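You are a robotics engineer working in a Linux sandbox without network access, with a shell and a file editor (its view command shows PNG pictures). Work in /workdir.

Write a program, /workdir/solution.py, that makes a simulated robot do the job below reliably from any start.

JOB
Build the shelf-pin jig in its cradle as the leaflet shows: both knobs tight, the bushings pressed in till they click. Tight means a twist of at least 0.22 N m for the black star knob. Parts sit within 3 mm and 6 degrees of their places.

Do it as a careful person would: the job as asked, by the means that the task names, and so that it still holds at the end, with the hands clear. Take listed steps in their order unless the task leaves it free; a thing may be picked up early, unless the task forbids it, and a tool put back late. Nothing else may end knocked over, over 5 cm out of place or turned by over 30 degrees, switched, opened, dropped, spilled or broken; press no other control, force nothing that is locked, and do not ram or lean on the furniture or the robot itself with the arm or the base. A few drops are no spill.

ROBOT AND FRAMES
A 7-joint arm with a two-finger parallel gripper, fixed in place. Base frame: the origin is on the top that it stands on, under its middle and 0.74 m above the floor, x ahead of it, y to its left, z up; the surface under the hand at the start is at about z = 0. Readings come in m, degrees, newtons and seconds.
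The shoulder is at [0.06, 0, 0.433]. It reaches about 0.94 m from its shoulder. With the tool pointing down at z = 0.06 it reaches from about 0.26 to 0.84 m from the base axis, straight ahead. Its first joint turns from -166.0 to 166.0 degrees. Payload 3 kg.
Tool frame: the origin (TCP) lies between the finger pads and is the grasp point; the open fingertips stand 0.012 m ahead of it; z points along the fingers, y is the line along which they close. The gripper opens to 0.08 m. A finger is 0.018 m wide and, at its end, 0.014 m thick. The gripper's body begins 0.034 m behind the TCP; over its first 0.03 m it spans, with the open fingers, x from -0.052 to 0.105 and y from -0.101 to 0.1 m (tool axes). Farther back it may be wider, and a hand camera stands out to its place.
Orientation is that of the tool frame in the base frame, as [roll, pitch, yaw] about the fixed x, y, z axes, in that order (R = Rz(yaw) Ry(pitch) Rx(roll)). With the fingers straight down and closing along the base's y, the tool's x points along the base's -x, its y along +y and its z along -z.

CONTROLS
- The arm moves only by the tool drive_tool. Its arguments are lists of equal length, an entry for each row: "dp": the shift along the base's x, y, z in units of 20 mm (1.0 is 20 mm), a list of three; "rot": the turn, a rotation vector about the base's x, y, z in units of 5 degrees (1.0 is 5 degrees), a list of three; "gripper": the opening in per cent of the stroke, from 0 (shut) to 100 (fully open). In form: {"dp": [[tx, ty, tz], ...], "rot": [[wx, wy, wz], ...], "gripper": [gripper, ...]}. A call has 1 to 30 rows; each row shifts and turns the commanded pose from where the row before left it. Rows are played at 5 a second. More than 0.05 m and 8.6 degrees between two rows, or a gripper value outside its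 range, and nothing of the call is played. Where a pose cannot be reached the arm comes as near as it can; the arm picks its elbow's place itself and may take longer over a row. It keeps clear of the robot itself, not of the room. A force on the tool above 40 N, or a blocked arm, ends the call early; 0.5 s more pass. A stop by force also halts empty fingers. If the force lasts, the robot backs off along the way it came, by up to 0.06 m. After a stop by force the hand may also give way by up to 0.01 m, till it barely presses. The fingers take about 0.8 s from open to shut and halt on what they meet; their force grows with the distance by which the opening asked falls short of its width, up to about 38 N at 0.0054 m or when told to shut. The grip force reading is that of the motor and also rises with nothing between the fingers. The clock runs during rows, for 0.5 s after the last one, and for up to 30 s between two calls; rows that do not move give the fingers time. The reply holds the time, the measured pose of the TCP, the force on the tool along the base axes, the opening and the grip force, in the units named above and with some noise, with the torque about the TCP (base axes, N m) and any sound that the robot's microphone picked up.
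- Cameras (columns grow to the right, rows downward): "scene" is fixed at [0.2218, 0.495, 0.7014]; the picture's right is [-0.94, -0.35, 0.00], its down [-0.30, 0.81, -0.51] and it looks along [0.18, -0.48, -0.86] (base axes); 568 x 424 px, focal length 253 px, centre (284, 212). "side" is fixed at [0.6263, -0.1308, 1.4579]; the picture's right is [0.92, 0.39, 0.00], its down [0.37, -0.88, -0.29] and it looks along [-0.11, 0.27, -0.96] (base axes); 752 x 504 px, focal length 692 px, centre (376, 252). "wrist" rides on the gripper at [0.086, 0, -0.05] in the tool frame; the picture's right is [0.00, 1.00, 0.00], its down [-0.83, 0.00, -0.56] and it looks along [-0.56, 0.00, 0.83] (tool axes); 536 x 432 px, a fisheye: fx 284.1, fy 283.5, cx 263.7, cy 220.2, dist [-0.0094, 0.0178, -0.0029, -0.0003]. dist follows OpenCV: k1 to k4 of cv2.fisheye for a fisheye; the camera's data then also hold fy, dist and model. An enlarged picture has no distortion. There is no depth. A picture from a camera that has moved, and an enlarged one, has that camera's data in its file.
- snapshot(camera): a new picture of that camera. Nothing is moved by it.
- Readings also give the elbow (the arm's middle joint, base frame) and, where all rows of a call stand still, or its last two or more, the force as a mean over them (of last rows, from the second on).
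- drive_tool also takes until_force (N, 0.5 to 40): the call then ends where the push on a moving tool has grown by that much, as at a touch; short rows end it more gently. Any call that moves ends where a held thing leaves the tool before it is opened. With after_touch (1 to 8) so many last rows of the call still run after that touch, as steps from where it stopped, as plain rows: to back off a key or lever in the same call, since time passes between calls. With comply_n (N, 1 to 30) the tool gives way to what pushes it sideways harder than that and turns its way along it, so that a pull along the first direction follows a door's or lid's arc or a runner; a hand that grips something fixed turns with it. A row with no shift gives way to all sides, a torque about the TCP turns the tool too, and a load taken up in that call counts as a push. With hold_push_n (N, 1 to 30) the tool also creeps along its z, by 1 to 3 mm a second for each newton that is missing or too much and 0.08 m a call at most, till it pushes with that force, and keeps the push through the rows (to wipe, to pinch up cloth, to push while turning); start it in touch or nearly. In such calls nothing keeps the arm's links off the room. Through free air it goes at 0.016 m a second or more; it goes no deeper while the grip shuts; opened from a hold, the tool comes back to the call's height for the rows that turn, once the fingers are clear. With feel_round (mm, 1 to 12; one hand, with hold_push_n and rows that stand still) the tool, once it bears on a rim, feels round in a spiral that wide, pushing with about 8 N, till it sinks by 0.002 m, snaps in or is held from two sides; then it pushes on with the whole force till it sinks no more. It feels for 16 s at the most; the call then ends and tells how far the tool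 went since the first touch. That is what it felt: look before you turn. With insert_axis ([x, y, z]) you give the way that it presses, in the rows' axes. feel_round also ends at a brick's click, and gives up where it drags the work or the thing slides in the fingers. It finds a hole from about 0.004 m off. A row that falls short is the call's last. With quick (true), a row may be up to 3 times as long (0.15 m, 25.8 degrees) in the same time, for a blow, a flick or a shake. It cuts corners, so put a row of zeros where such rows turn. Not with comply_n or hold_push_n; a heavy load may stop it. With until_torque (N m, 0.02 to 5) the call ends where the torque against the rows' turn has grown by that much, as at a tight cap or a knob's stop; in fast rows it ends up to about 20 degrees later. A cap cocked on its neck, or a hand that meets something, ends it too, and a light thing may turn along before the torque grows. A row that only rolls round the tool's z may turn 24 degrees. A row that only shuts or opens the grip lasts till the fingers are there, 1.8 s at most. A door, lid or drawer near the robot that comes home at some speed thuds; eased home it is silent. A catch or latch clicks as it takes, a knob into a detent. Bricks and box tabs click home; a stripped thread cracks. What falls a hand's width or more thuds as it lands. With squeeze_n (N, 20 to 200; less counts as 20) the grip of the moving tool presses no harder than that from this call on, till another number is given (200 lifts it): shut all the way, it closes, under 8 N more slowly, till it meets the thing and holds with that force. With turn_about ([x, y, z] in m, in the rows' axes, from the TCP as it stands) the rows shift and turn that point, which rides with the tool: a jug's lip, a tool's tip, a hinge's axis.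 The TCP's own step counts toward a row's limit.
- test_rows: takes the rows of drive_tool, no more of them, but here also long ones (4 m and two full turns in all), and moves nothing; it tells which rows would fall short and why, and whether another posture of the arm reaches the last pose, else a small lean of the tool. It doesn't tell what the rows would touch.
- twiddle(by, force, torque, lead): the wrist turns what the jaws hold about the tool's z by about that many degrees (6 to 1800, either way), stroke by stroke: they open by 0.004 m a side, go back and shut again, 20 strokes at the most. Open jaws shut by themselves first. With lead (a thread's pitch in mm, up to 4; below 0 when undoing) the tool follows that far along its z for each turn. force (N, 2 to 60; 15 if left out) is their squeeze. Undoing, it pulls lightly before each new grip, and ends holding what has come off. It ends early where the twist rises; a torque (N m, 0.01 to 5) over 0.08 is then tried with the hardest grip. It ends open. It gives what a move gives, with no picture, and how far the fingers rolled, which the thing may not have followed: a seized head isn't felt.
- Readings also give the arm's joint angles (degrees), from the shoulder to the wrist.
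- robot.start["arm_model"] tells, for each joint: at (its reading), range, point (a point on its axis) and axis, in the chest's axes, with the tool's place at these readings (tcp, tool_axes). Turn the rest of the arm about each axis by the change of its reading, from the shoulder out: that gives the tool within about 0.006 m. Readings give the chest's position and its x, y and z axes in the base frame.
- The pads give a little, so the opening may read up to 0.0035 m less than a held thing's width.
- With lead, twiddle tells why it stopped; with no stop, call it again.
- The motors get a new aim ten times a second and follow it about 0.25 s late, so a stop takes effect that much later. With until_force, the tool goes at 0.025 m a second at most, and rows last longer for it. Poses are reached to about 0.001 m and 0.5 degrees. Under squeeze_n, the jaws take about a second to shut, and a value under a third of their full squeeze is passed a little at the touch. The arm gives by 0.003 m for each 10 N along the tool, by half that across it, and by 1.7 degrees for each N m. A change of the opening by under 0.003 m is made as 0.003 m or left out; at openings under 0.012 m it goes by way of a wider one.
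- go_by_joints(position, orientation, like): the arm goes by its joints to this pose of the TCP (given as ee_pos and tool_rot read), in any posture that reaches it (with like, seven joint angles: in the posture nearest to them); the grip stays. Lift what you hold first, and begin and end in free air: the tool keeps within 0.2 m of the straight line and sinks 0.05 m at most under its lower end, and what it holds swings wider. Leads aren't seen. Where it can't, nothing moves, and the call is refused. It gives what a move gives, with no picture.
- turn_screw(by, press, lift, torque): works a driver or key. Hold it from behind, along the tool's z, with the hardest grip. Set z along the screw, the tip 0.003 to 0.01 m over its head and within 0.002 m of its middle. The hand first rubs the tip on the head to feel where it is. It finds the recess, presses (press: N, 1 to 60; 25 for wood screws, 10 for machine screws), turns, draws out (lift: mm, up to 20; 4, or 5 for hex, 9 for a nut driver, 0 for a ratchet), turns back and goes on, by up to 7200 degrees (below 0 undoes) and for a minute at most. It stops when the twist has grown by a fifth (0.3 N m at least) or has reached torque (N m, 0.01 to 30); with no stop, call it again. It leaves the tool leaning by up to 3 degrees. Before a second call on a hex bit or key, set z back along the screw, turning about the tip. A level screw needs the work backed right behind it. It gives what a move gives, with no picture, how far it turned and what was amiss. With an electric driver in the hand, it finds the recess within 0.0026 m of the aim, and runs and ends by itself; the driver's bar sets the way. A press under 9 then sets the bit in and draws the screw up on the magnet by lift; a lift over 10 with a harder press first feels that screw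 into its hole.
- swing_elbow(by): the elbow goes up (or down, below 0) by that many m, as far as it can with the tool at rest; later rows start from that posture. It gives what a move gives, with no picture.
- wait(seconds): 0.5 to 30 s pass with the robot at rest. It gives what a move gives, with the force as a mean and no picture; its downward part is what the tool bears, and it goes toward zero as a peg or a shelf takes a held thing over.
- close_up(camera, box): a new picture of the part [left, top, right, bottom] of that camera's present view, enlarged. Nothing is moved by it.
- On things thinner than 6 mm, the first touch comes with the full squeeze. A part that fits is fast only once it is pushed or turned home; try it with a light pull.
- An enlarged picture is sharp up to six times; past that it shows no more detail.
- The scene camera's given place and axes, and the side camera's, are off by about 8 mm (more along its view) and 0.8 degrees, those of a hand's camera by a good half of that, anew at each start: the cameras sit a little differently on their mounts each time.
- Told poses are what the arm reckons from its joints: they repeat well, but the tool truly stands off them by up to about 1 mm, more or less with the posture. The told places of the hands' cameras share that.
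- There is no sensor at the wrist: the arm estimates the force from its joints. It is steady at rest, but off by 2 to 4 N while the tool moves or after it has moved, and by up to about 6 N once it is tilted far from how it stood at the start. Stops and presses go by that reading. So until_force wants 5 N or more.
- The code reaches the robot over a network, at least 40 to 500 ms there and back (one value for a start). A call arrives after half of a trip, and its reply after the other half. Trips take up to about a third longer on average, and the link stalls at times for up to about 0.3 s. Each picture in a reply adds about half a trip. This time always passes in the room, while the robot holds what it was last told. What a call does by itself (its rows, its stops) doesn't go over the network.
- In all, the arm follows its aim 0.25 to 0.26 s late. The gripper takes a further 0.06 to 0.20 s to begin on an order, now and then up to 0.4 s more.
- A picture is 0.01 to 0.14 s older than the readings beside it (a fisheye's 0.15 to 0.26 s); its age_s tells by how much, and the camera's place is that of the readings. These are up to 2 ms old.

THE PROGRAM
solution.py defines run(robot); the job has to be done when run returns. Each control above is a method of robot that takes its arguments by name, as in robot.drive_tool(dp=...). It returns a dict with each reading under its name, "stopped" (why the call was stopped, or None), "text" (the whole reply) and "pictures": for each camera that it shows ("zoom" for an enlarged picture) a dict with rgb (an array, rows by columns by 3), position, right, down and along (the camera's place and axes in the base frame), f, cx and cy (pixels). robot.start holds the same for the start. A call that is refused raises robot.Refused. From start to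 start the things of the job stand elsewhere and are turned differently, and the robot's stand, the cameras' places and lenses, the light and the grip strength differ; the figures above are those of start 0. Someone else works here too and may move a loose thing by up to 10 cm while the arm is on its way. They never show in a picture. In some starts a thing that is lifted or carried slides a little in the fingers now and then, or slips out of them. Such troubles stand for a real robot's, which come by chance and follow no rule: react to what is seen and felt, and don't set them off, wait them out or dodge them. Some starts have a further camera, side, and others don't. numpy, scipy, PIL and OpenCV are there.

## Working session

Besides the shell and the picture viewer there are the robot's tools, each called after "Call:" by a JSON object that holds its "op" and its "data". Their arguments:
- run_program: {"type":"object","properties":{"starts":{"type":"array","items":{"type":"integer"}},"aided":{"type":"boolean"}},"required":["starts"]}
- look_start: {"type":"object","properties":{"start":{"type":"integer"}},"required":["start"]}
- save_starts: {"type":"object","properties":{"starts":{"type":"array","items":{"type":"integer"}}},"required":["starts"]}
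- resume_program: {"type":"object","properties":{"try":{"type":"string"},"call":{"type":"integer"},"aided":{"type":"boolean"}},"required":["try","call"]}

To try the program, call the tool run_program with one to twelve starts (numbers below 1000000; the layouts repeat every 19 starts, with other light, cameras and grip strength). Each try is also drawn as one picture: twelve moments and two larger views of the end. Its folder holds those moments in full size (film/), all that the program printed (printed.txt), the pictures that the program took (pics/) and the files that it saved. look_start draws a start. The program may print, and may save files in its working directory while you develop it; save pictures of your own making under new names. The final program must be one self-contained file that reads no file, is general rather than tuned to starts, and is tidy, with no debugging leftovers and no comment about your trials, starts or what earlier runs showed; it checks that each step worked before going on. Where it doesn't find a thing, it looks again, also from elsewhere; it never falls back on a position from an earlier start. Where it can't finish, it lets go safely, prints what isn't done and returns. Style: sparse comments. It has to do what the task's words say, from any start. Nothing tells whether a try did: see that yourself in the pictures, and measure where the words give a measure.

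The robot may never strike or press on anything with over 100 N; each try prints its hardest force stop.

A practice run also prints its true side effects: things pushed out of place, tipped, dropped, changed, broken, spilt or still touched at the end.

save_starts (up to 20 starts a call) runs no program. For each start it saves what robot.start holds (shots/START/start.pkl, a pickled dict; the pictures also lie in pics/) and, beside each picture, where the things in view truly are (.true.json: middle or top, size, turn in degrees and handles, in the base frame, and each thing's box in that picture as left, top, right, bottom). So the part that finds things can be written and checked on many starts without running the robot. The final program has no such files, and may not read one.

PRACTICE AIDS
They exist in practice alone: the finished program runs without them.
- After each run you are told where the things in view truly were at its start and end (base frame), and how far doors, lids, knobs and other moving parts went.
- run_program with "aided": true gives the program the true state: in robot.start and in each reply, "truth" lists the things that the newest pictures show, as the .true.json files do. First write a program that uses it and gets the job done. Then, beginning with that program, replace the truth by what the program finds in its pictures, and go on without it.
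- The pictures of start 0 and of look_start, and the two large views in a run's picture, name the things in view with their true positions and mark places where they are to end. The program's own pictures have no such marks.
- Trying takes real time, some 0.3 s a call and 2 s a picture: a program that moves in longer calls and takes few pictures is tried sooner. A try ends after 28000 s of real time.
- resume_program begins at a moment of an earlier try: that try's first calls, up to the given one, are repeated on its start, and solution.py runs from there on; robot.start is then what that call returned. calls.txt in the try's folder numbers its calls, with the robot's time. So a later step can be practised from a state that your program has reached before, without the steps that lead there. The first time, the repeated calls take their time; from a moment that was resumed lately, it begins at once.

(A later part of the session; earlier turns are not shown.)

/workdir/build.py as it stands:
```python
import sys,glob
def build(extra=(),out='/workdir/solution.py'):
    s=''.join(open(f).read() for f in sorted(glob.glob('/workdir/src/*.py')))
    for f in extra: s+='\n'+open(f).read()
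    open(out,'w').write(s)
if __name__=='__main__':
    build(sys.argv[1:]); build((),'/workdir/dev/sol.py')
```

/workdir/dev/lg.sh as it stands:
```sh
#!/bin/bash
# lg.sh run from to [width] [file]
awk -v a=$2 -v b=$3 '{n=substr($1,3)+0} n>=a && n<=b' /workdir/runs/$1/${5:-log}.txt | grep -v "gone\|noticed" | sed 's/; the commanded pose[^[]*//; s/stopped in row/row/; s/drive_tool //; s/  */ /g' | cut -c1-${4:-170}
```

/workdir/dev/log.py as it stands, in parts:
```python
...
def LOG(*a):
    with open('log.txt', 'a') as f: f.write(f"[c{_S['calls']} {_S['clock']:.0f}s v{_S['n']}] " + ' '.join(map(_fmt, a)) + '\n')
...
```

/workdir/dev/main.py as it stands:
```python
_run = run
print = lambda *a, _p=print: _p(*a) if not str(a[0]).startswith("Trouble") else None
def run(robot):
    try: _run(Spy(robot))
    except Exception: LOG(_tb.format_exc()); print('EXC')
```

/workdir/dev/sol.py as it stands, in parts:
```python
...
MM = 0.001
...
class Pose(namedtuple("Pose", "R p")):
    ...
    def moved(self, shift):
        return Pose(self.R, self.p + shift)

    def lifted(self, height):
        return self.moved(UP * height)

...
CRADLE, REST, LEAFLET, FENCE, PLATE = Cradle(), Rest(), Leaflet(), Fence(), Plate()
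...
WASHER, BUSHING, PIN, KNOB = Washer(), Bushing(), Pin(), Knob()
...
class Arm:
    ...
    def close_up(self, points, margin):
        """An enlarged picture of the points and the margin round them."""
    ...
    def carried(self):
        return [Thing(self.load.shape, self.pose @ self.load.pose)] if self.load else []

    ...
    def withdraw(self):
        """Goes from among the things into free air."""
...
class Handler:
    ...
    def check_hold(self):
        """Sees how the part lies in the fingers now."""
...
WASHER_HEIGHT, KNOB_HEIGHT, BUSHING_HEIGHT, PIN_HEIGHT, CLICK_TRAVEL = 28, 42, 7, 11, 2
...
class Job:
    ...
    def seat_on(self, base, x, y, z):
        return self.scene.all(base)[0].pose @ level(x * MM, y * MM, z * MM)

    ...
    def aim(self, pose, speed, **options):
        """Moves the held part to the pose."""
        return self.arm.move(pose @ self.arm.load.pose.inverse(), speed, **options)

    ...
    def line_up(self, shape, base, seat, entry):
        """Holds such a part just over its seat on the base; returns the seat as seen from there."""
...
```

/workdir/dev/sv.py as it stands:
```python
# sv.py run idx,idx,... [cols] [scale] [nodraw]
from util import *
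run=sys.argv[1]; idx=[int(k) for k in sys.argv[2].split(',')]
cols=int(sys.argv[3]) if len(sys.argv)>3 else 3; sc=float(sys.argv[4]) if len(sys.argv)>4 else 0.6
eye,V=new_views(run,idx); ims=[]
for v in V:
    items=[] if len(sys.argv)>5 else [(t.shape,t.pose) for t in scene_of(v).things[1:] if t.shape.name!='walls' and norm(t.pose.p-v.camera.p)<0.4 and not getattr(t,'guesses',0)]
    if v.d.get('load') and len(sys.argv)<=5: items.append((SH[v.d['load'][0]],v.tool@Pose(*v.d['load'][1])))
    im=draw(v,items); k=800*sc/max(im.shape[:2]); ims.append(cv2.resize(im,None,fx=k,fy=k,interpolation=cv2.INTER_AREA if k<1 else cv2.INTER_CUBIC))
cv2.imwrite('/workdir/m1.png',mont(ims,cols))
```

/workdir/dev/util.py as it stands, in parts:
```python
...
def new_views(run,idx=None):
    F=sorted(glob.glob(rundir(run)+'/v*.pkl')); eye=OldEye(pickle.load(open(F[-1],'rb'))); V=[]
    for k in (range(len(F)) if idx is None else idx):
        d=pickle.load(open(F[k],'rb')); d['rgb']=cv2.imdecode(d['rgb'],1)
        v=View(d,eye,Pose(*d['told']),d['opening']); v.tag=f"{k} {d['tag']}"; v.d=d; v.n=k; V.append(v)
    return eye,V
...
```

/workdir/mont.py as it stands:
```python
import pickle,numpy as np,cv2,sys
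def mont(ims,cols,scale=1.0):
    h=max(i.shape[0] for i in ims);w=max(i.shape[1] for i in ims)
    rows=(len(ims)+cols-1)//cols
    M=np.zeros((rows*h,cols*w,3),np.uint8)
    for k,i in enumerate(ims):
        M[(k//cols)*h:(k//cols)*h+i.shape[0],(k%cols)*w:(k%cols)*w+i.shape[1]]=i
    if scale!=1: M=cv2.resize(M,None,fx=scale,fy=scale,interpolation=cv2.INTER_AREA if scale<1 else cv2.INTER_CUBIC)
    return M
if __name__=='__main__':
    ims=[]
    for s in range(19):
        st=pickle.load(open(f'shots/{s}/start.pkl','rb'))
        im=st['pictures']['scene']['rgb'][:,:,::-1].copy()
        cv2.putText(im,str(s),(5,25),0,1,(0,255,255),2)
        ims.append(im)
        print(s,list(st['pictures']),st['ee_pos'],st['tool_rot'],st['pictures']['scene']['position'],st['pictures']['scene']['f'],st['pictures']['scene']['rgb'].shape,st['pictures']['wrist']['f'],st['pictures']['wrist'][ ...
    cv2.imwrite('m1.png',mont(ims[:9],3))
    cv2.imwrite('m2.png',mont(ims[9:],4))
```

View /workdir/m1.png

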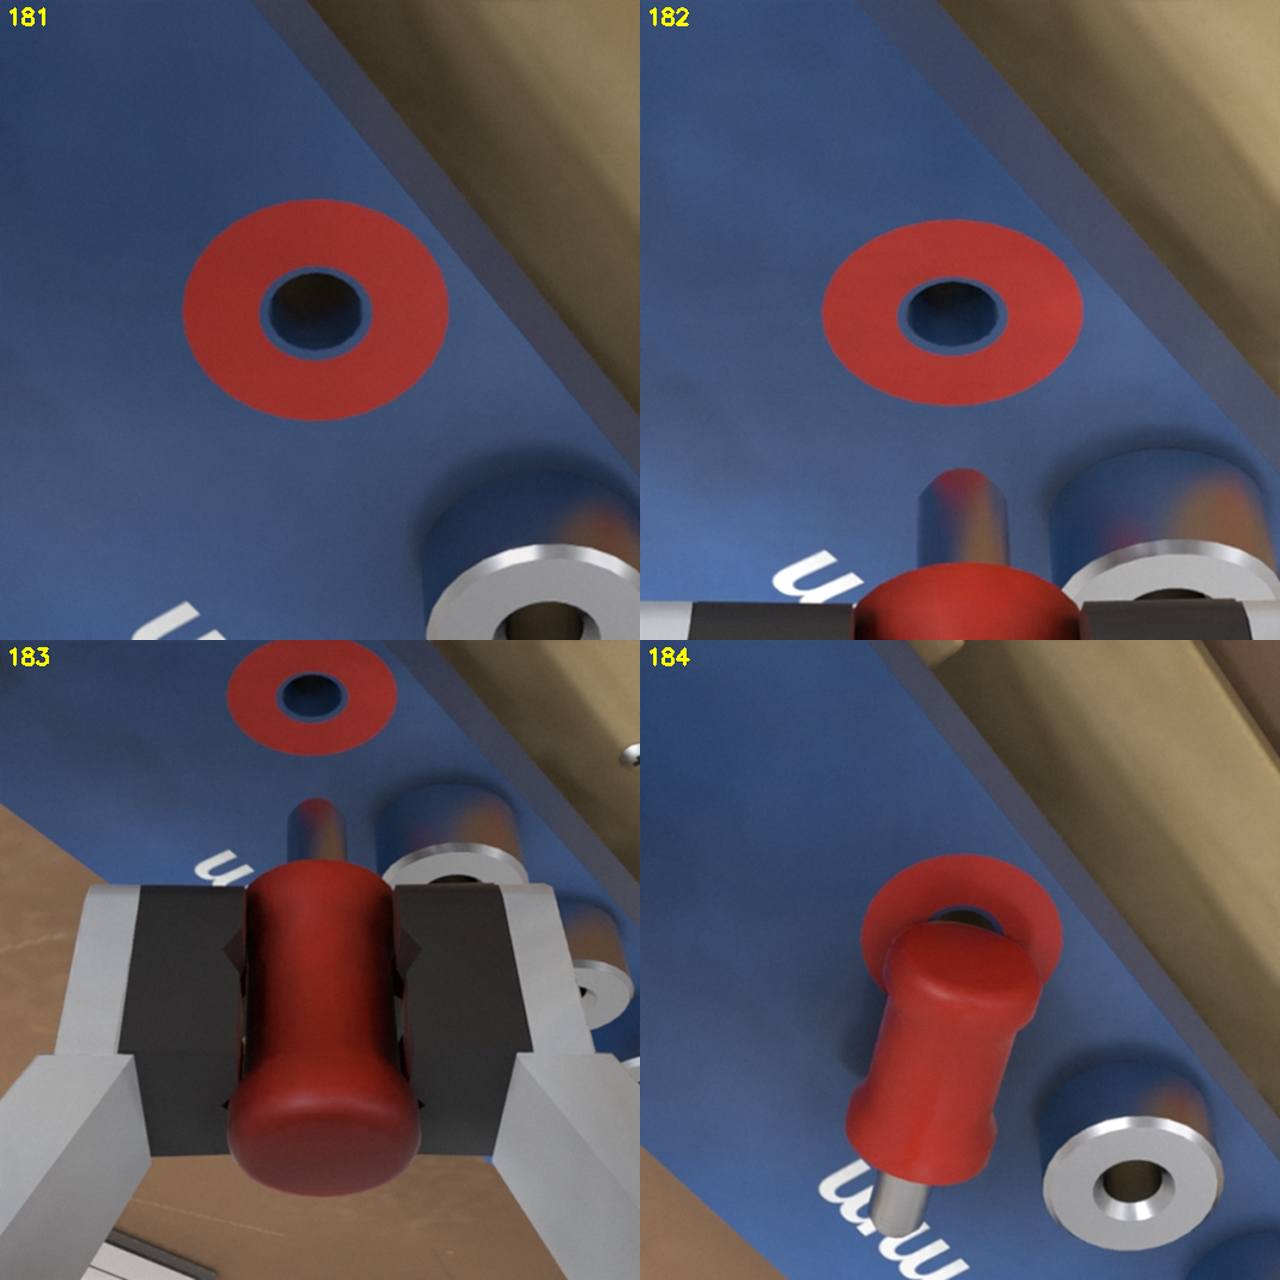

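```bash
cd /workdir; dev/lg.sh 027_start26 734 925 150 | grep -v "recognised \(knob\|bush\|wash\)" | head -48; echo ...; dev/lg.sh 027_start26 925 1940 110 | cut -d' ' -f4 | sort | uniq -c
```

```text
[c741 1085s v174] recognised index pin [416.29 307.76 17.53] yaw -2.62 tilt 0.1 score 0.66 [index pin] 
[c744 1089s v174] grasp index pin [416.29 307.76 17.53] yaw -2.62 tilt 0.1 tool [416.28 307.76 26.03] yaw 15.38 tilt 180.0 [ 38.2 31. 1.8 138.6 -5. 10
[c746 1090s v175] last look [416.37 308.24 17.58] yaw -2.62 tilt 0.1 score 0.68
[c749 1096s v175] gripped 14.5 [ 0.09 -0.84 8.32] yaw 18.12 tilt 179.9
[c753 1099s v176] in hand [-0.04 -0.47 8.17] yaw 17.97 tilt 179.8 score 0.55 [-0. -0. -1.] 14.5
[c758 1106s v176] bring [299.01 -6.05 71.87] yaw 66.85 tilt 179.8 [ 10.9 18. -25. 156.1 -136.9 -10.9 -122.6]
[c764 1110s v179] in hand [ 0.04 -0.42 8.07] yaw 17.98 tilt 179.7 score 0.68 [-0. -0. -1.] 14.5
[c764 1110s v179] target [-2.62 -1.22 0.13] 0.6104
[c767 1115s v179] {'until_force': 7} [296.5 -6.8 66.2] F [ 0.8 1. -0.9] w 14.5 row 4: asked
[c767 1115s v179] lowered [0.18 0.53 3.31]
[c772 1120s v180] red [0.3478]
[c780 1127s v184] recognised index pin [293.84 -28.82 57.85] yaw 150.23 tilt 90.0@-120 score 0.63 [index pin] on plate
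[c780 1127s v184] red [0.3913; 0.4348]
[c780 1127s v184] TROUBLE the index pin does not sit right
[c782 1129s v185] red [0.3913]
[c790 1134s v189] recognised index pin [307.93 -28.8 80.89] yaw 142.35 tilt 133.4@-161 score 0.19 [index pin] on plate
[c790 1134s v189] recognised index pin [291. -33.37 67.58] yaw 153.15 tilt 87.9@-117 score 0.18 [index pin] on plate
[c790 1134s v189] red [0.3913; 0.4177]
[c853 1205s v210] recognised index pin [310.02 -56.56 75.31] yaw -36.86 tilt 74.7@27 score 0.10 [index pin] on plate
[c853 1205s v210] recognised index pin [293.73 -28.63 57.95] yaw 150.02 tilt 89.7@-120 score 0.61 [index pin] on plate
[c861 1217s v214] recognised index pin [293.67 -28.63 58.12] yaw 150.35 tilt 90.3@-120 score 0.73 [index pin] on plate
[c869 1240s v214] grasp index pin [293.67 -28.63 58.12] yaw 150.35 tilt 90.3@-120 tool [289.91 -30.95 63.59] yaw -74.65 tilt 180.0 [ -7. 16.8 -18. 160
[c871 1241s v215] last look [294.22 -28.97 58.14] yaw 150.02 tilt 90.3@-120 score 0.51
[c874 1247s v215] gripped 24.1 [-1.02 -4.75 5.56] yaw 134.98 tilt 89.9@45
[c875 1249s v215] TROUBLE the fingers missed the index pin
[c879 1253s v216] red [0.2961]
[c887 1260s v220] recognised index pin [293.41 -29.07 59.47] yaw 159.18 tilt 91.4@-111 score 0.44 [index pin] on plate
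[c887 1260s v220] red [0.4211; 0.3976]
[c895 1266s v224] recognised index pin [284.92 -33.64 72.16] yaw 159.45 tilt 87.7@-111 score 0.18 [index pin] on plate
[c895 1266s v224] recognised index pin [302.7 -34.24 81.69] yaw -17.65 tilt 23.0@15 score 0.20 [index pin] on plate
...
      1 DONE
      2 TROUBLE
      1 bring
      2 felt
      4 grasp
      4 gripped
      3 in
      4 last
      1 lowered
      1 park
     86 recognised
      5 red
      1 target
      2 {'hold_push_n':
      1 {'until_force':
```

```bash
cd /workdir; dev/lg.sh 027_start26 925 1940 150 | grep -v "recognised" ; cd dev; python3 sv.py 027_start26 176,177,178,179,211,213 3 0.55 n
```

```text
[c979 1394s v249] grasp index pin [293.21 -27.73 59.21] yaw 156.84 tilt 95.8@-114 tool [290.17 -30.27 64.11] yaw -77.69 tilt 180.0 [ -7.5 16.1 -18.2 1
[c981 1394s v250] last look [293.22 -28.85 59.17] yaw 157.40 tilt 95.8@-113 score 0.48
[c984 1400s v250] gripped 24.1 [-1.74 -3.39 4.32] yaw 125.39 tilt 84.2@36
[c985 1402s v250] TROUBLE the fingers missed the index pin
[c989 1406s v251] red [0.3043]
[c997 1413s v255] red [0.4343; 0.3913]
[c1770 2449s v525] grasp index pin [293.24 -27.77 57.95] yaw 157.74 tilt 90.0@-112 tool [290.25 -30.41 65.45] yaw -76.26 tilt 180.0 [ -5.2 16.5 -19.6 
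[c1772 2450s v526] last look [293.63 -27.99 58. ] yaw 157.51 tilt 90.0@-112 score 0.53
[c1775 2456s v526] gripped 24.1 [-2.88 -2.99 7.81] yaw 125.99 tilt 90.0@36
[c1776 2457s v526] TROUBLE the fingers missed the index pin
[c1780 2461s v527] red [0.2669]
[c1788 2467s v531] red [0.4113; 0.3913]
[c1871 2598s v555] grasp index pin [293.61 -28.53 57.98] yaw 156.77 tilt 90.0@-113 tool [290.58 -31.12 67.48] yaw -77.23 tilt 180.0 [ -3.3 16.7 -19.8 
[c1873 2599s v556] last look [294.2 -28.64 58.01] yaw 156.63 tilt 90.0@-113 score 0.53
[c1876 2605s v556] gripped 23.4 [-1.92 -3.17 10.19] yaw 125.78 tilt 90.1@36
[c1880 2609s v557] in hand [-1.1 -0.05 8.88] yaw 92.03 tilt 70.2@4 score 0.52 [0.94 0.06 0.34] 14.5
[c1886 2619s v557] park [320. 420. 17.68] yaw -90.00 tilt 128.0@-90 [320.05 413.68 11.34] yaw 175.00 tilt 57.9@-94
[c1908 2645s v562] grasp index pin [324.7 417.34 7.88] yaw 176.75 tilt 90.4@-93 tool [324.27 410.18 17.04] yaw -93.37 tilt 152.0@87 [ 66.6 34.5 -8. 13
[c1910 2646s v563] last look [324.68 417.85 8.07] yaw 177.11 tilt 90.4@-93 score 0.69
[c1913 2652s v563] gripped 13.9 [-2.4 0.31 11.66] yaw 97.22 tilt 117.9@-0
[c1917 2655s v564] in hand [-2.23 -0.38 11.34] yaw 98.09 tilt 117.3@1 score 0.63 [ 0.89 0.02 -0.46] 13.9
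[c1922 2662s v564] bring [299.95 3.04 70.88] yaw -98.74 tilt 117.3@-101 [ 86. 36.1 -45.7 157.1 -18.8 48.3 -26. ]
[c1928 2665s v567] in hand [ 0.61 -0.48 14.5 ] yaw 101.64 tilt 132.8@2 score 0.70 [ 0.73 0.02 -0.68] 13.9
[c1928 2665s v567] target [-0.61 0.97 -0. ] 0.03881
[c1930 2668s v567] {'until_force': 7} [299.1 5.9 83.8] F [-0.1 0.3 -0.4] w 13.9 row 3: asked
[c1931 2674s v567] {'hold_push_n': 8, 'feel_round': 3, 'insert_axis': [0, 0, -1]} [298.5 7.4 77.7] F [1.4 0.6 1.5] w 13.5 row 2: it sank and bears aga
[c1931 2674s v567] felt [-1.11 1.43 13.57]
[c1932 2692s v567] {'hold_push_n': 8, 'feel_round': 5, 'insert_axis': [0, 0, -1]} [293.9 4.1 69.4] F [ 2.1 -1. 1.7] w 13.5 row 2: it sank and bears ag
[c1932 2692s v567] felt [-5.38 -1.94 5.3 ]
[c1932 2692s v567] lowered [-5.38 -1.94 5.3 ]
[c1937 2696s v568] red [0.957]
[c1937 2696s v568] DONE index pin
```

View /workdir/m1.png

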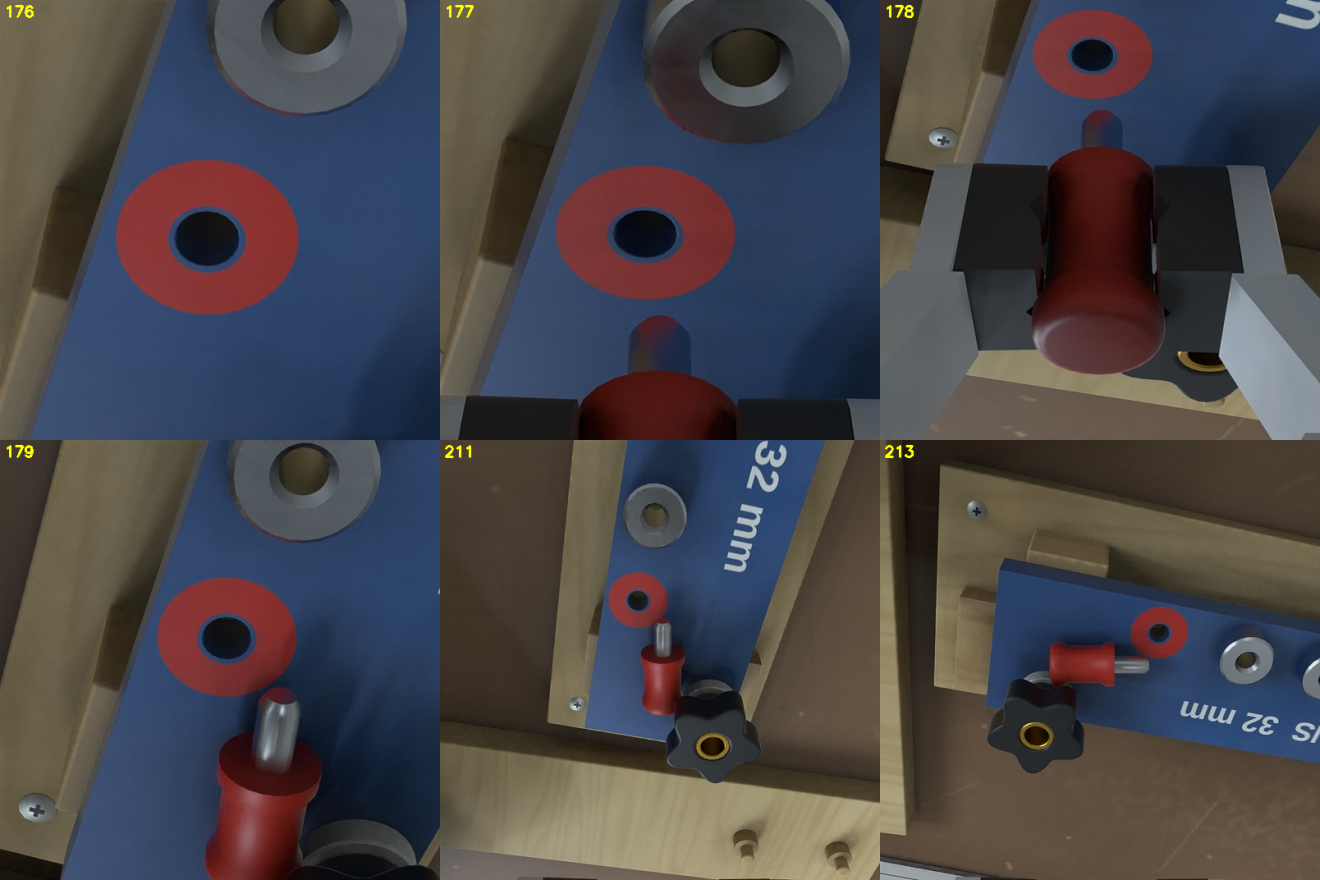

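```bash
cd /workdir; cat src/e_z_parts.py; sed -n '/^def fit/,/^def /p' src/c_vision.py; sed -n '/^class Turned/,$p' src/d_shapes.py
```

```text
# ---------------------------------------------------------------- small parts in pictures

Blob = namedtuple("Blob", "point shapes points")
PATCH_CELL, PATCH_HALF, PATCH_SHIFT, DIRECTIONS = 1.2 * MM, 32, 12, 16


def shadow(view, points, z):
    """Where the sight lines past the points meet a level plane, as a convex polygon (mm)."""
    camera = view.camera.p
    flat = camera + (points - camera) * ((z - camera[2]) / np.minimum(points[:, 2] - camera[2], -1e-3))[:, None]
    return cv2.convexHull(np.float32(flat[:, :2] / MM))[:, 0]


def blobs(scene, view, centre, half, known, plate=None):
    """Red or grey patches on the table, or on the plate, that no known thing accounts for."""
    cell, z = 1.5 * MM, plate.pose.p[2] + 14 * MM if plate else 17 * MM
    steps = np.arange(-half, half, cell)
    points = np.stack(np.broadcast_arrays(centre[0] + steps, centre[1] + steps[:, None], z), -1)
    pixels = view.project(points)
    rgb = view.sample(pixels, max(0.6, 0.4 * np.median(norm(np.diff(pixels[len(steps) // 2], axis=0)))))
    kind = colours(rgb)
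    free = np.uint8(scene.shows(view, points) & scene.on_table(points, 35 * MM) & (norm(points - SHOULDER) < REACH))
    if plate:
        free &= PLATE.contains(plate.pose.local(points), 14 * MM)
    for thing in known:
        for mark in PLATE.face_marks if thing is plate else thing.shape.marks:
            corners = (shadow(view, thing.pose(mark), z) * MM - points[0, 0, :2]) / cell
            cv2.fillConvexPoly(free, np.int32(np.rint(np.clip(corners, -9999, 9999))), 0)
    free = cv2.erode(free, disc(2)) > 0
    found = []
    for colour in ("red", "grey"):
        mask = ndimage.binary_fill_holes(cv2.morphologyEx(np.uint8(kind[colour] > 0.5), cv2.MORPH_CLOSE, disc(1)) & free)
        depth = ndimage.distance_transform_edt(mask)
        labels, _ = ndimage.label(mask)
        while depth.max() * cell > 2.9 * MM and len(found) < 30:
            peak = np.unravel_index(depth.argmax(), depth.shape)
            patch, reach = labels == labels[peak], depth[peak] * cell
            own = patch & (norm(points - points[peak]) < max(18 * MM, 1.9 * reach))
            if patch.sum() * cell ** 2 > 5000 * MM ** 2:
                depth[patch] = 0
                continue
            depth[own] = 0
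            ring = cv2.dilate(np.uint8(own), disc(6)) > cv2.dilate(np.uint8(own), disc(3))
            if own.sum() * cell ** 2 > 60 * MM ** 2 and np.mean(kind[colour][ring] > 0.12) < 0.42:
                light = np.median(rgb[own].mean(1)) / TABLE_RGB.mean()
                shapes = ([PIN] if colour == "red" else [WASHER, BUSHING] if light > 1.8
                          else [KNOB, BUSHING] if light < 0.85 or reach > 12.5 * MM else [BUSHING, KNOB, WASHER])
                found.append(Blob(points[own].mean(0), shapes, points[own]))
    return found


@functools.cache
def aspects(shape):
    """The shape's edges from all sides: its axes to the line of sight, and cells in a patch."""
    tints = np.unique(shape.edges(np.ones(3)).tint, axis=0)
    found = []
    for tilt, spin in itertools.product(range(0, 181, 10), shape.spins):
        axes = about(0, tilt) @ about(2, spin)
        edges = shape.visible(-0.2 * axes[2])
        point, along, out = (column @ axes.T for column in edges[:3])
        point = point * (0.2 / (0.2 + point[:, 2:])) / PATCH_CELL
        normal = np.cross(along, UP)
        normal = normal * np.sign(np.sum(normal * out, 1))[:, None]
        keep = np.unique(np.rint(point[:, :2]), axis=0, return_index=True)[1]
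        tint = norm(edges.tint[keep, None] - tints).argmin(1)
        rolls = np.arange(0, 360, 10)
        x, y, _ = np.moveaxis(np.rint(about(2, rolls) @ point[keep].T).astype(int) + PATCH_HALF - PATCH_SHIFT, 1, 0)
        way = np.rint((bearing(normal[keep].T) + rolls[:, None]) * DIRECTIONS / 360).astype(int) % DIRECTIONS
        found.append((about(2, rolls) @ axes, (tint, way, y, x)))
    return tints, found


def likely_poses(shape, view, point, count):
    """The poses near the point whose edges best match the view."""
    frame = Pose(swing(UP, unit(point - view.camera.p)), point)
    steps = np.arange(-2 * PATCH_HALF, 2 * PATCH_HALF + 1) * PATCH_CELL / 2
    pixels = view.project(frame(np.stack(np.broadcast_arrays(steps, steps[:, None], 0.0), -1)))
    patch = view.sample(pixels, max(0.6, 0.6 * norm(pixels[0, 1] - pixels[0, 0])))
    slope = np.stack(np.gradient(patch, axis=(1, 0)), -1) / (patch.mean(2) + 40)[..., None, None]
    ways = heading(np.arange(DIRECTIONS) * 360 / DIRECTIONS)[:, :2]
    tints, views = aspects(shape)
    responses = []
    for tint in tints:
        own = np.einsum("yxcd,c->yxd", slope, tint)[:, :, None] if tint.any() else slope
        fall = -np.einsum("yxcd,wd->wyxc", own, ways)
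        strength = np.maximum(fall[..., 0], 0) if tint.any() else norm(fall)
        strength = strength / (strength + 0.04) * (strength / (norm(norm(own)) + 1e-9)) ** 4
        responses.append(ndimage.maximum_filter(strength, (1, 3, 3))[:, ::2, ::2])
    windows = np.lib.stride_tricks.sliding_window_view(np.uint8(255 * np.array(responses)), (2 * PATCH_SHIFT + 1,) * 2, (2, 3))
    ranked = []
    for rolled, cells in views:
        for axes, score in zip(rolled, windows[cells].sum(1, dtype=np.uint16)):
            y, x = np.array(np.unravel_index(score.argmax(), score.shape)) - PATCH_SHIFT
            ranked.append((score.max() / (len(cells[0]) + 25), frame @ Pose(axes, np.array([x, y, 0]) * PATCH_CELL)))
    chosen = []
    for _, pose in sorted(ranked, key=lambda entry: -entry[0]):
        if all(angle(pose.axis, other.axis) > 25 for other in chosen):
            chosen.append(pose)
        if len(chosen) == count:
            break
    return chosen


def recognise(scene, blob, views):
    """Which part the first view's blob is, and how it lies."""
    camera, best = views[0].camera.p, (None, Fit(None, 0.0))
    for shape in blob.shapes:
        fits = []
        for pose in likely_poses(shape, views[0], blob.point, 6):
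            rise = (pose.p - camera) / (pose.p - camera)[2] * MM
            pose = pose.moved(rise * 60)
            while scene.room(placed(shape.balls, pose)) > 0.5 * MM:
                pose = pose.moved(-rise)
            rough = best_of(fit(shape, pose.moved(rise * height), views, [4, 2], [5, 5, 4, 5, 5, 5], view_slack=0.4 * MM)
                            for height in (0, 8, -8) if height >= 0 or pose.p[2] > 20 * MM)
            found = fit(shape, rough.pose, views, [2, 1.5, 1], [3, 3, 3, 10, 10, 10], view_slack=0.4 * MM)
            hull = shadow(views[0], found.pose(shape.points), blob.point[2])
            share = np.mean([cv2.pointPolygonTest(hull, p[:2] / MM, True) > -1.5 for p in blob.points])
            gap = scene.room(placed(shape.balls, found.pose)) / MM
            unlikely = ramp(-gap, 2.5, 6) + ramp(gap, 4, 9)
            fits.append(Fit(found.pose, found.score * min(1.0, share / 0.9) * (1 - 0.4 * unlikely)))
        if best_of(fits).score > best[1].score:
            best = shape, best_of(fits)
        if best[1].score > 0.58:
            break
    return best


def make_out(scene, views, point):
    """Adds the small parts that close views show round the point to the scene."""
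    for order, plate in itertools.product(itertools.permutations(views), [None, *scene.all(PLATE)]):
        tried = []
        while fresh := [blob for blob in blobs(scene, order[0], point, 0.09, scene.things, plate)
                        if norm((blob.point - point)[:2]) < 62 * MM and all(norm(blob.point - p) > 6 * MM for p in tried)]:
            tried.append(fresh[0].point)
            shape, found = recognise(scene, fresh[0], order)
            LOG("  recognised", shape, found, fresh[0].shapes, "on plate" * bool(plate))
            if found.score > 0.42:
                scene.add(shape, found.pose.turned(about(0, 180 * (shape is WASHER and found.pose.tilt > 90))))

def fit(shape, pose, views, reaches, slack, eye_slack=None, view_slack=0.1 * MM, behind=()):
    """Moves the pose till the shape's edges lie on those in the views.

    slack is the leeway along and about the base axes (mm, degrees). With eye_slack the
    camera's error is found too. Edges that the things in behind hide are left out."""
    as_si = np.repeat([MM, np.radians(1)], 3)
    leeway = np.r_[np.multiply(slack, as_si), np.multiply(eye_slack or 0, as_si), np.full(3 * len(views), view_slack)]
    total, score = np.zeros(len(leeway)), 0.0
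    for stage, reach in enumerate(reaches):
        found = {}
        for k, view in enumerate(views):
            result = search_edges(view, shape, pose.moved(total[12 + 3 * k:15 + 3 * k]), reach * MM, behind)
            if result:
                found[k] = result
        if not found:
            return Fit(pose, 0.0)
        response = np.concatenate([r for r, _, _ in found.values()])
        steps = np.concatenate([np.full(len(r), s) for r, _, s in found.values()])
        jacobian = np.zeros((len(response), len(leeway)))
        row = 0
        for k, (r, j, _) in found.items():
            jacobian[row:row + len(r), :12] = j
            jacobian[row:row + len(r), 12 + 3 * k:15 + 3 * k] = j[:, :3]
            row += len(r)
        change = np.zeros(len(leeway))
        if stage == 0 and eye_slack is None:
            change[:3] = best_shift(list(found.values()), leeway, reach * MM * 0.8)
        scaled = jacobian * leeway
        for width in (5, 4, 3, 3, 2, 2):
            place, worth = nearest_peaks(response, jacobian @ change, width)
            weight = worth ** 2 / (0.5 + (0.002 / steps) ** 2)
            normal = scaled.T @ (scaled * weight[:, None]) + np.eye(len(leeway))
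            change = leeway * np.linalg.solve(normal, scaled.T @ (weight * place) - total / np.maximum(leeway, 1e-12))
        total += change
        pose = Pose(turn(change[3:6]) @ pose.R, pose.p + change[:3])
        if eye_slack is not None:
            views[0].eye.error = views[0].eye.error + change[6:12]
        score = nearest_peaks(response, jacobian @ change, np.maximum(2, 0.002 / steps)[:, None])[1].mean()
    return Fit(pose, score)

class Turned(Shape):
    """A round part; its rims, sides and corners hold the arguments of circle, flanks and corner."""
    rims = sides = corners = ()
    spins = (0,)

    def __init__(self):
        self.cylinders = self.cylinders or [(0, 0, radius, z0, z1) for radius, z0, z1, _ in self.sides]
        self.circles = [circle(*rim) for rim in self.rims]
        super().__init__()

    def edges(self, camera):
        return join(self.circles + [flanks(*side, camera, spacing=1.5) for side in self.sides]
                    + [corner(*rim, camera) for rim in self.corners])


class Washer(Turned):
    name = "washer"
    rims = [(11, 2.5, ANY), (11, -2.5, ANY), (5.05, 3, ANY)]
    sides = [(11, -3, 3, BLUISH)]
    width, grip_height, grip_depth = 22 * MM, 0.0, 7.5 * MM


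class Bushing(Turned):
    name = "bushing"
    rims = [(9, 11, ANY), (9.85, 10.15, ANY), (4.45, 11, ANY), (3.2, 9.4, DARK), (9.8, 0.4, ANY), (5.95, -9.3, ANY),
            (4.42, -11, ANY), (3.2, -11, ANY)]
    sides = [(9.9, 0.5, 10, ANY), (6, -9.3, 0, ANY)]
    width, grip_height, grip_depth = 20 * MM, 5.5 * MM, 8 * MM
    cylinders = [(0, 0, 10, 0, 10), (0, 0, 9, 9, 11), (0, 0, 6, -9.5, 1), (0, 0, 4.6, -11, -9)]

    def contains(self, points, margin=0.0):
        countersink = norm(points[..., :2]) < points[..., 2] - 6.5 * MM
        return super().contains(points, margin) & ~countersink


class Pin(Turned):
    name = "index pin"
    width, grip_height, grip_depth = 16 * MM, 6 * MM, 2.5 * MM
    sides = [(7.95, 14.5, 16.5, REDDISH), (6.8, 0, 12, REDDISH), (8, -5, -2.2, REDDISH), (3.1, -16, -5, ANY)]
    corners = [(1.75, -17.7, -90, -42, ANY), (3.1, -16.05, -42, 0, ANY), (7.93, -5.05, -90, 0, REDDISH),
               (8, -2.2, 0, 31, REDDISH), (7.9, 14.6, -31, 0, REDDISH), (7.9, 16.4, 0, 22, REDDISH),
               (7.4, 17.5, 22, 66, REDDISH), (6.6, 17.9, 66, 90, REDDISH)]
    cylinders = [(0, 0, 8, 14, 16.8), (0, 0, 6.8, -5, 18), (0, 0, 8, -5, -1.8), (0, 0, 3.1, -16.4, -4),
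                 (0, 0, 1.7, -18, -16)]


class Knob(Turned):
    name = "knob"
    width, grip_height, grip_depth = 35 * MM, 5 * MM, 5.5 * MM
    rims = [(6, 10.6, BRASSY), (4.3, 10.6, -BRASSY), (5.95, -10.5, BRASSY), (4.3, -10.5, -BRASSY)]
    sides = [(9.5, -10, -1.5, SOOTY)]
    corners = [(9.35, -10.6, -90, 0, SOOTY)]
    cylinders = [(0, 0, 18, -1.6, 11), (0, 0, 9.5, -11, 0)]
    spins = range(0, 72, 12)

    @staticmethod
    def lobe(degrees):
        return 15.45 + 2.7 * np.cos(np.radians(5 * degrees))

    def __init__(self):
        super().__init__()
        degrees = np.arange(360.0)
        self.rim = heading(degrees) * self.lobe(degrees)[:, None]
        self.along = unit(np.roll(self.rim, -1, 0) - np.roll(self.rim, 1, 0))
        self.out = np.cross(self.along, UP)

    def edges(self, camera):
        facing = np.sum(self.out * (camera / MM - self.rim), 1) > 0
        edges = [segment(self.rim[k], self.rim[k] + 10 * UP, self.out[k], SOOTY, 2)
                 for k in np.flatnonzero(facing != np.roll(facing, 1)) if self.lobe(k) > 15]
        for z, face in ((10.7, UP), (-1.4, -UP)):
            star = edge_set((self.rim - 0.3 * self.out + z * UP) * MM, self.along, unit(self.out + face), SOOTY)
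            edges.append(select(star, np.flatnonzero(facing != ((camera - 5 * MM) @ face > 0))[::4]))
        return join([super().edges(camera), *edges])

    def contains(self, points, margin=0.0):
        x, y, z = np.moveaxis(points, -1, 0) / MM
        margin = margin / MM
        radius = np.where(z > -1.6 - margin, self.lobe(bearing((x, y))), 9.5)
        return (np.hypot(x, y) < radius + margin) & (abs(z) < 10.8 + margin)


CRADLE, REST, LEAFLET, FENCE, PLATE = Cradle(), Rest(), Leaflet(), Fence(), Plate()
BUSHING_HOLDER, KNOB_HOLDER = Board("bushing holder", 180, 130, 18), Board("knob holder", 260, 80, 18)
WASHER, BUSHING, PIN, KNOB = Washer(), Bushing(), Pin(), Knob()
```

```bash
cd /workdir; sed -n '763,769p' runs/027_start26/calls.txt | cut -c1-60; dev/lg.sh 027_start26 761 769 150 moves; cat dev/resume.py; cat > solution.py <<'E'
def run(robot):
    robot.close_up(camera="wrist", box=[180,110,350,300])
    print(robot.start["ee_pos"], robot.start["gripper_width"])
E
```

```text
763 1109.7 s close_up
764 1111.3 s drive_tool
765 1113.3 s drive_tool
766 1114.7 s drive_tool
767 1116.1 s drive_tool
768 1118.7 s drive_tool
769 1119.6 s drive_tool
[c761 1109s] [298.7 -5.9 91.8] F [-0.1 0.6 -0.1] w 14.5 rot [179.9, 0.1, 66.9] T [0.1, 0.02, 0.02] q [-14.2, 25.6, -1.3, 153.9, -137.5, -0.6, -124.7]
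[c763 1110s] [298.7 -5.9 91.8] F [ 0. 0.6 -0.1] w 14.5 rot [179.9, 0.2, 66.9] T [0.1, 0.03, 0.02] q [-14.1, 25.6, -1.4, 153.9, -137.5, -0.6, -124.7]
[c765 1111s] [296.7 -7.1 79.5] F [ 0.3 0.2 -0.6] w 14.5 rot [-179.6, 0.3, 66.9] T [0.05, 0.03, 0.04] q [-16.5, 28.3, 0.7, 152.8, -138.8, 0.9, -124.0]
[c766 1113s] {'until_force': 7} [296.6 -7.2 67.7] F [3.6 1.8 1.2] w 14.5 rot [-179.9, -0.4, 66.9] T [0.13, 0.3, -0.02] q [-21.3, 31.1, 4.8, 151.7, -14
[c767 1115s] {'until_force': 7} [296.5 -6.8 66.2] F [ 0.8 1. -0.9] w 14.5 row 4: asked[-179.7, 0.2, 66.9] T [-0.11, 0.07, 0.02] q [-19.4, 31.2, 3.5, 1
[c768 1116s] [296.6 -7.7 66.3] F [ 1. 0.4 -0.1] w 22.4 rot [-179.7, 0.2, 66.9] T [-0.07, 0.13, 0.01] q [-19.6, 31.3, 3.5, 151.6, -140.7, 3.1, -122.7]
[c769 1119s] [296.3 -7.7 106.6] F [ 0.7 0. -2.9] w 22.4 rot [-179.7, 0.2, 66.9] T [0.02, 0.05, -0.07] q [-9.0, 22.6, -6.9, 155.3, -136.0, -3.6, -126.2
# resume.py run view first_step [extra files]: builds a solution that restores the state saved with that view
from util import *
run,k,first=sys.argv[1],int(sys.argv[2]),int(sys.argv[3])
d=pickle.load(open(sorted(glob.glob(rundir(run)+'/v*.pkl'))[k],'rb'))
st={a:d[a] for a in('scene','load','error','gain','mount','top','asked')}
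open('/workdir/dev/_res.py','w').write(f'''
_ST=_pk.loads({pickle.dumps(st)!r})
_ji=Job.__init__; _js=Job.steps
def _job_init(j,robot):
    _ji(j,robot); a=j.arm; SH={{s.name:s for s in list(globals().values()) if isinstance(s,Shape)}}
    a.eye.error=_ST['error']; a.eye.gain=_ST['gain']; m=Pose(*_ST['mount']); a.eye.mounts=[np.r_[m.p,turn_of(m.R)]]*30; a.eye.told_mount=m
    for n,p,at in _ST['scene'][1:]:
        if n in SH: vars(j.scene.add(SH[n],Pose(*p))).update(dict(at,guesses=[SH[g] for g in at['guesses']]))
        if n=='walls': j.scene.walls=j.scene.add(Walls(_ST['top']),Pose(*p))
    j.lookout.cradle=j.scene.all(CRADLE)[0]; a.opening=_ST['asked']
    if _ST['load']: a.load=Thing(SH[_ST['load'][0]],Pose(*_ST['load'][1]))
Job.__init__=_job_init
Job.steps=lambda j:_js(j)[{first}:]
''')
build.build(['/workdir/dev/log.py','/workdir/dev/_res.py',*sys.argv[4:],'/workdir/dev/main.py']); print('call',d['calls'])
```

Call:
{"op": "resume_program", "data": {"try": "027_start26", "call": 766}}

```text
start 26: the program ran to its end; ended at 1115 s after 1 calls; force stops 2, the hardest at 52 N; side effects: pin jig pin is still touched; picture: runs/028_start26/film.png
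truly, at the start (base frame, m): studded maple fence middle [0.484, -0.039, 0.027], turned -139.0 degrees; blue guide plate middle [0.111, -0.286, 0.018], turned -28.0 degrees; red index pin middle [0.416, 0.308, 0.018], turned 0.0 degrees; white nylon washer middle [0.266, -0.17, 0.029], turned -130.0 degrees; white nylon washer middle [0.309, -0.206, 0.029], turned -130.0 degrees; steel drill bushing middle [0.255, 0.097, 0.011], turned 102.0 degrees; steel drill bushing middle [0.317, 0.265, 0.011], turned 1.0 degrees; steel drill bushing middle [0.6, 0.376, 0.011], turned 92.0 degrees; steel drill bushing middle [0.314, 0.173, 0.011], turned -26.0 degrees; steel drill bushing middle [0.548, 0.157, 0.009], turned -38.0 degrees; black star knob middle [0.421, 0.063, 0.023], turned -138.0 degrees; black star knob middle [0.306, 0.084, 0.013], turned 61.0 degrees; jig leaflet middle [0.554, -0.197, 0.133], turned -136.0 degrees; knob holder middle [0.232, -0.142, 0.017], turned -130.0 degrees; bushing holder middle [0.613, 0.214, 0.009], turned -122.0 degrees
truly, at the end (base frame, m): studded maple fence middle [0.376, 0.031, 0.039], turned -131.0 degrees; blue guide plate middle [0.363, 0.043, 0.044], turned -131.0 degrees; red index pin middle [0.297, -0.008, 0.068], turned 52.0 degrees; white nylon washer middle [0.453, 0.119, 0.053], turned -41.0 degrees; white nylon washer middle [0.298, -0.059, 0.053], turned -137.0 degrees; steel drill bushing middle [0.382, 0.09, 0.049], turned -174.0 degrees; steel drill bushing middle [0.361, 0.066, 0.049], turned 70.0 degrees; steel drill bushing middle [0.318, 0.018, 0.049], turned 5.0 degrees; steel drill bushing middle [0.339, 0.042, 0.049], turned -97.0 degrees; steel drill bushing middle [0.403, 0.114, 0.049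], turned -170.0 degrees; black star knob middle [0.297, -0.059, 0.067], turned -119.0 degrees; black star knob middle [0.454, 0.118, 0.067], turned -53.0 degrees; knob holder middle [0.232, -0.142, 0.017], turned -130.0 degrees; jig leaflet middle [0.554, -0.197, 0.133], turned -136.0 degrees; plate rest middle [0.111, -0.286, 0.006], turned -118.0 degrees; bushing holder middle [0.613, 0.214, 0.009], turned -122.0 degrees
[0.2964, -0.0082, 0.0763] 0.0145
```

```bash
cd /workdir; ls runs/028_start26/pics | tail -3; sed -n '760,768p' runs/027_start26/calls.txt | cut -c1-60; cp $(ls runs/028_start26/pics/*.png | tail -1) m1.png
```

```text
824_zoom.json
824_zoom.png
760 1108.8 s drive_tool
761 1108.9 s close_up
762 1109.7 s drive_tool
763 1109.7 s close_up
764 1111.3 s drive_tool
765 1113.3 s drive_tool
766 1114.7 s drive_tool
767 1116.1 s drive_tool
768 1118.7 s drive_tool
```

View /workdir/m1.png

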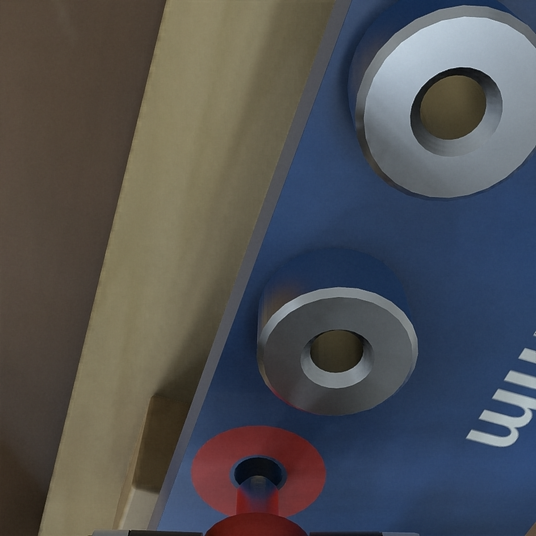

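```bash
cd /workdir; cat > dev/x_pin.py <<'E'

def _pin(j):
    arm=j.arm; seat0=j.seat_on(PLATE,*PLATE.pin_hole,PIN_HEIGHT); entry=13*MM
    for dx,dy in [(0,0),(0,0),(-1,0),(1,0),(0,1),(0,-1),(-2,0),(2,0),(0,2),(-3,0),(3,0),(-4,0),(4,0),(-1.5,0),(-2.5,0)]:
        seat=j.line_up(PIN,PLATE,seat0,entry)
        seat=seat.moved(arm.pose.R@[dx*MM,dy*MM,0]*[1,1,0]); end=seat.lifted(3*MM)
        j.aim(seat.lifted(entry+4*MM),0.03); e=arm.pose.R.T@(arm.carried()[0].pose([0,0,-18*MM])-seat.p)/MM
        ok=j.aim(end.lifted(3*MM),0.01,rest=0,until_force=7) and j.aim(end,0.004,until_force=7)
        LOG("TRY",dx,dy,e[:2],ok,arm.pose.R.T@(arm.carried()[0].pose.p-seat.p)/MM)
        j.handler.check_hold()
        arm.withdraw()
Job.set_pin=_pin
_at=Job.attempt
Job.attempt=lambda j,s,t=1:_at(j,s,1)
E
cd dev; python3 resume.py 027_start33 181 17 /workdir/dev/x_pin.py
```

```text
call 729
```

Call:
{"op": "resume_program", "data": {"try": "027_start33", "call": 728}}

```text
start 33: the program ran to its end; ended at 1325 s after 227 calls; force stops 0; side effects: none; picture: runs/029_start33/film.png
truly, at the start (base frame, m): studded maple fence middle [0.314, 0.499, 0.027], turned -85.0 degrees; blue guide plate middle [0.376, 0.075, 0.016], turned 143.0 degrees; red index pin middle [0.148, 0.439, 0.018], turned -51.0 degrees; white nylon washer middle [0.238, 0.264, 0.029], turned -95.0 degrees; white nylon washer middle [0.293, 0.26, 0.029], turned -95.0 degrees; steel drill bushing middle [0.062, 0.614, 0.011], turned 73.0 degrees; steel drill bushing middle [0.039, 0.789, 0.009], turned -100.0 degrees; steel drill bushing middle [0.263, 0.643, 0.011], turned -82.0 degrees; steel drill bushing middle [0.274, 0.536, 0.011], turned 74.0 degrees; steel drill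 bushing middle [0.364, 0.684, 0.011], turned -21.0 degrees; black star knob middle [0.384, 0.407, 0.011], turned -98.0 degrees; black star knob middle [0.203, 0.459, 0.023], turned 124.0 degrees; jig leaflet middle [0.535, 0.496, 0.133], turned -80.0 degrees; knob holder middle [0.193, 0.268, 0.017], turned -95.0 degrees; plate rest middle [0.269, 0.123, 0.006], turned -85.0 degrees
truly, at the end (base frame, m): studded maple fence middle [0.232, 0.491, 0.039], turned -85.0 degrees; blue guide plate middle [0.215, 0.489, 0.044], turned -85.0 degrees; red index pin middle [-0.04, 0.5, 0.018], turned 87.0 degrees; white nylon washer middle [0.221, 0.608, 0.053], turned 1.0 degrees; white nylon washer middle [0.243, 0.374, 0.053], turned -78.0 degrees; steel drill bushing middle [0.199, 0.472, 0.049], turned 100.0 degrees; steel drill bushing middle [0.202, 0.44, 0.049], turned -126.0 degrees; steel drill bushing middle [0.193, 0.535, 0.049], turned -129.0 degrees; steel drill bushing middle [0.191, 0.567, 0.049], turned 83.0 degrees; steel drill bushing middle [0.196, 0.504, 0.049], turned -58.0 degrees; black star knob middle [0.244, 0.374, 0.067], turned 22.0 degrees; black star knob middle [0.221, 0.608, 0.067], turned -136.0 degrees; bushing holder middle [0.147, 0.734, 0.009], turned -90.0 degrees; knob holder middle [0.193, 0.268, 0.017], turned -95.0 degrees
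The jig is built.
```

```bash
cd /workdir; dev/lg.sh 029_start33 0 999 120 | grep -v "bring\|until" | cut -d' ' -f3- | sed 's/yaw [-0-9.]* //; s/score \([0-9.]*\).*/\1/' | head -70
```

```text
v3] in hand [-0.4 -0.23 7.92] tilt 179.4 0.63
v3] target [-0.2 -0.48 0.11] 0.6898
v3] TRY 0 0 [0.04 0.4 ] True [ 0.85 0.05 -3.57]
v4] in hand [-0.86 -0.11 7.85] tilt 173.3@-11 0.42
v7] in hand [-0.23 -0.17 7.78] tilt 179.3 0.68
v7] target [-0.15 -0.82 0.09] 0.7866
v7] TRY 0 0 [0.54 0.13] True [ 0.25 0.07 -4.23]
v8] in hand [-0.67 -0.16 7.8 ] tilt 175.3@-7 0.47
v11] in hand [-0.23 -0.15 7.75] tilt 179.4 0.66
v11] target [-0.24 -0.87 0.1 ] 0.7619
v11] TRY -1 0 [ 0.15 -0.23] False [ -0.78 0.2 -12.95]
v12] in hand [-0.21 -0.16 7.7 ] tilt 179.3 0.59
v15] in hand [-0.23 -0.2 7.69] tilt 179.4 0.66
v15] target [-0.05 -0.69 0.14] 0.769
v15] TRY 1 0 [ 0.77 -0.79] True [ 0.38 0.35 -3.28]
v16] in hand [-0.63 -0.23 7.44] tilt 169.5@-4 0.40
v19] in hand [-0.23 -0.15 7.66] tilt 179.5 0.67
v19] target [-0.08 -0.76 0.07] 0.7684
v19] TRY 0 1 [ 0.45 -0.2 ] True [ 0.45 -0.52 -3.67]
v20] in hand [-0.77 -0.15 7.77] tilt 175.8@-8 0.43
v23] in hand [-0.21 -0.16 7.64] tilt 179.4 0.66
v23] target [-0.13 -0.48 0.06] 0.733
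v23] TRY 0 -1 [ 0.15 -0.15] False [ 0.62 0.29 -11.62]
v24] in hand [ 0.15 -0.29 7.54] tilt 177.8@-164 0.57
v27] in hand [-0.27 -0.16 7.64] tilt 179.3 0.68
v27] target [ 0.11 -0.62 0.09] 0.7894
v27] TRY -2 0 [-0.1 -0.11] False [ -0.61 -0.41 -13.07]
v28] in hand [-0.24 -0.16 7.62] tilt 179.4 0.59
v31] in hand [-0.25 -0.14 7.6 ] tilt 179.4 0.66
v31] target [ 0.1 -0.44 0.12] 0.7162
v31] TRY 2 0 [ 0.21 -0.54] True [-0.29 0.32 -3.28]
v32] in hand [-0.25 -0.13 7.6 ] tilt 179.4 0.42
v35] in hand [-0.24 -0.13 7.59] tilt 179.4 0.65
v35] target [-0.26 -0.91 0.1 ] 0.7557
v35] TRY 0 2 [ 0.04 -0.1 ] False [ -0.49 -0.15 -13.21]
v36] in hand [-0.24 -0.13 7.58] tilt 179.3 0.63
v39] in hand [-0.55 -0.15 7.79] tilt 179.4 0.56
v39] target [-0.43 -1.02 0.15] 0.7444
v39] TRY -3 0 [-1.13 0.27] False [ 0.03 -0.74 -12.86]
v40] in hand [-0.53 -0.14 7.79] tilt 179.4 0.49
v43] in hand [-0.53 -0.16 7.78] tilt 179.4 0.56
v43] target [-0.25 -1.07 0.15] 0.8218
v43] TRY 3 0 [-0.33 0.76] False [ -0.29 -0.33 -12.67]
v44] in hand [-0.48 -0.06 7.7 ] tilt 179.6 0.50
v47] in hand [-0.55 -0.15 7.79] tilt 179.4 0.56
v47] target [-0.27 -0.94 0.15] 0.7829
v47] TRY -4 0 [ 0. -0.47] False [ -0.74 -0.62 -13.05]
v48] in hand [-0.39 -0.1 7.63] tilt 179.4 0.54
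v51] in hand [-0.48 -0.17 7.7 ] tilt 179.2 0.55
v51] target [-0.24 -1.12 0.12] 0.7864
v51] TRY 4 0 [-0.59 -0.49] False [ -0.16 -0.43 -13.28]
v52] in hand [-0.4 -0.36 7.59] tilt 179.0 0.48
v55] in hand [-0.33 -0.12 7.56] tilt 179.4 0.68
v55] target [-0.11 -1.12 0.14] 0.7614
v55] TRY -1.5 0 [-0.02 0.18] False [ -0.6 0.02 -12.99]
v56] in hand [-0.21 -0.12 7.51] tilt 179.2 0.59
v59] in hand [-0.51 -0.19 7.72] tilt 179.1 0.57
v59] target [-0.38 -0.88 0.13] 0.7293
v59] TRY -2.5 0 [-0.04 0.27] False [ -0.74 -0.16 -12.96]
v60] in hand [-0.52 -0.27 7.73] tilt 179.1 0.51
v60] DONE index pin
v60] park [-40. 500. 25.74] tilt 179.0 [-40.43 500.57 18.02] yaw 146.95 tilt 0.6
```

```bash
cd /workdir/dev; python3 - <<'E'
from util import *
eye,V=new_views('029_start33',[3,7,11,15,23,27,31,43])
ims=[]
for v in V:
    im=v.rgb[:,:,::-1]; h,w=im.shape[:2]; im=cv2.resize(im[int(.1*h):int(.9*h),int(.28*w):int(.72*w)],(275,500)).copy(); cv2.putText(im,str(v.n),(5,20),0,0.6,(0,255,255),2); ims.append(im)
cv2.imwrite('/workdir/m1.png',np.vstack([np.hstack(ims[:4]),np.hstack(ims[4:])]))
E
```

```text
(no output)
```

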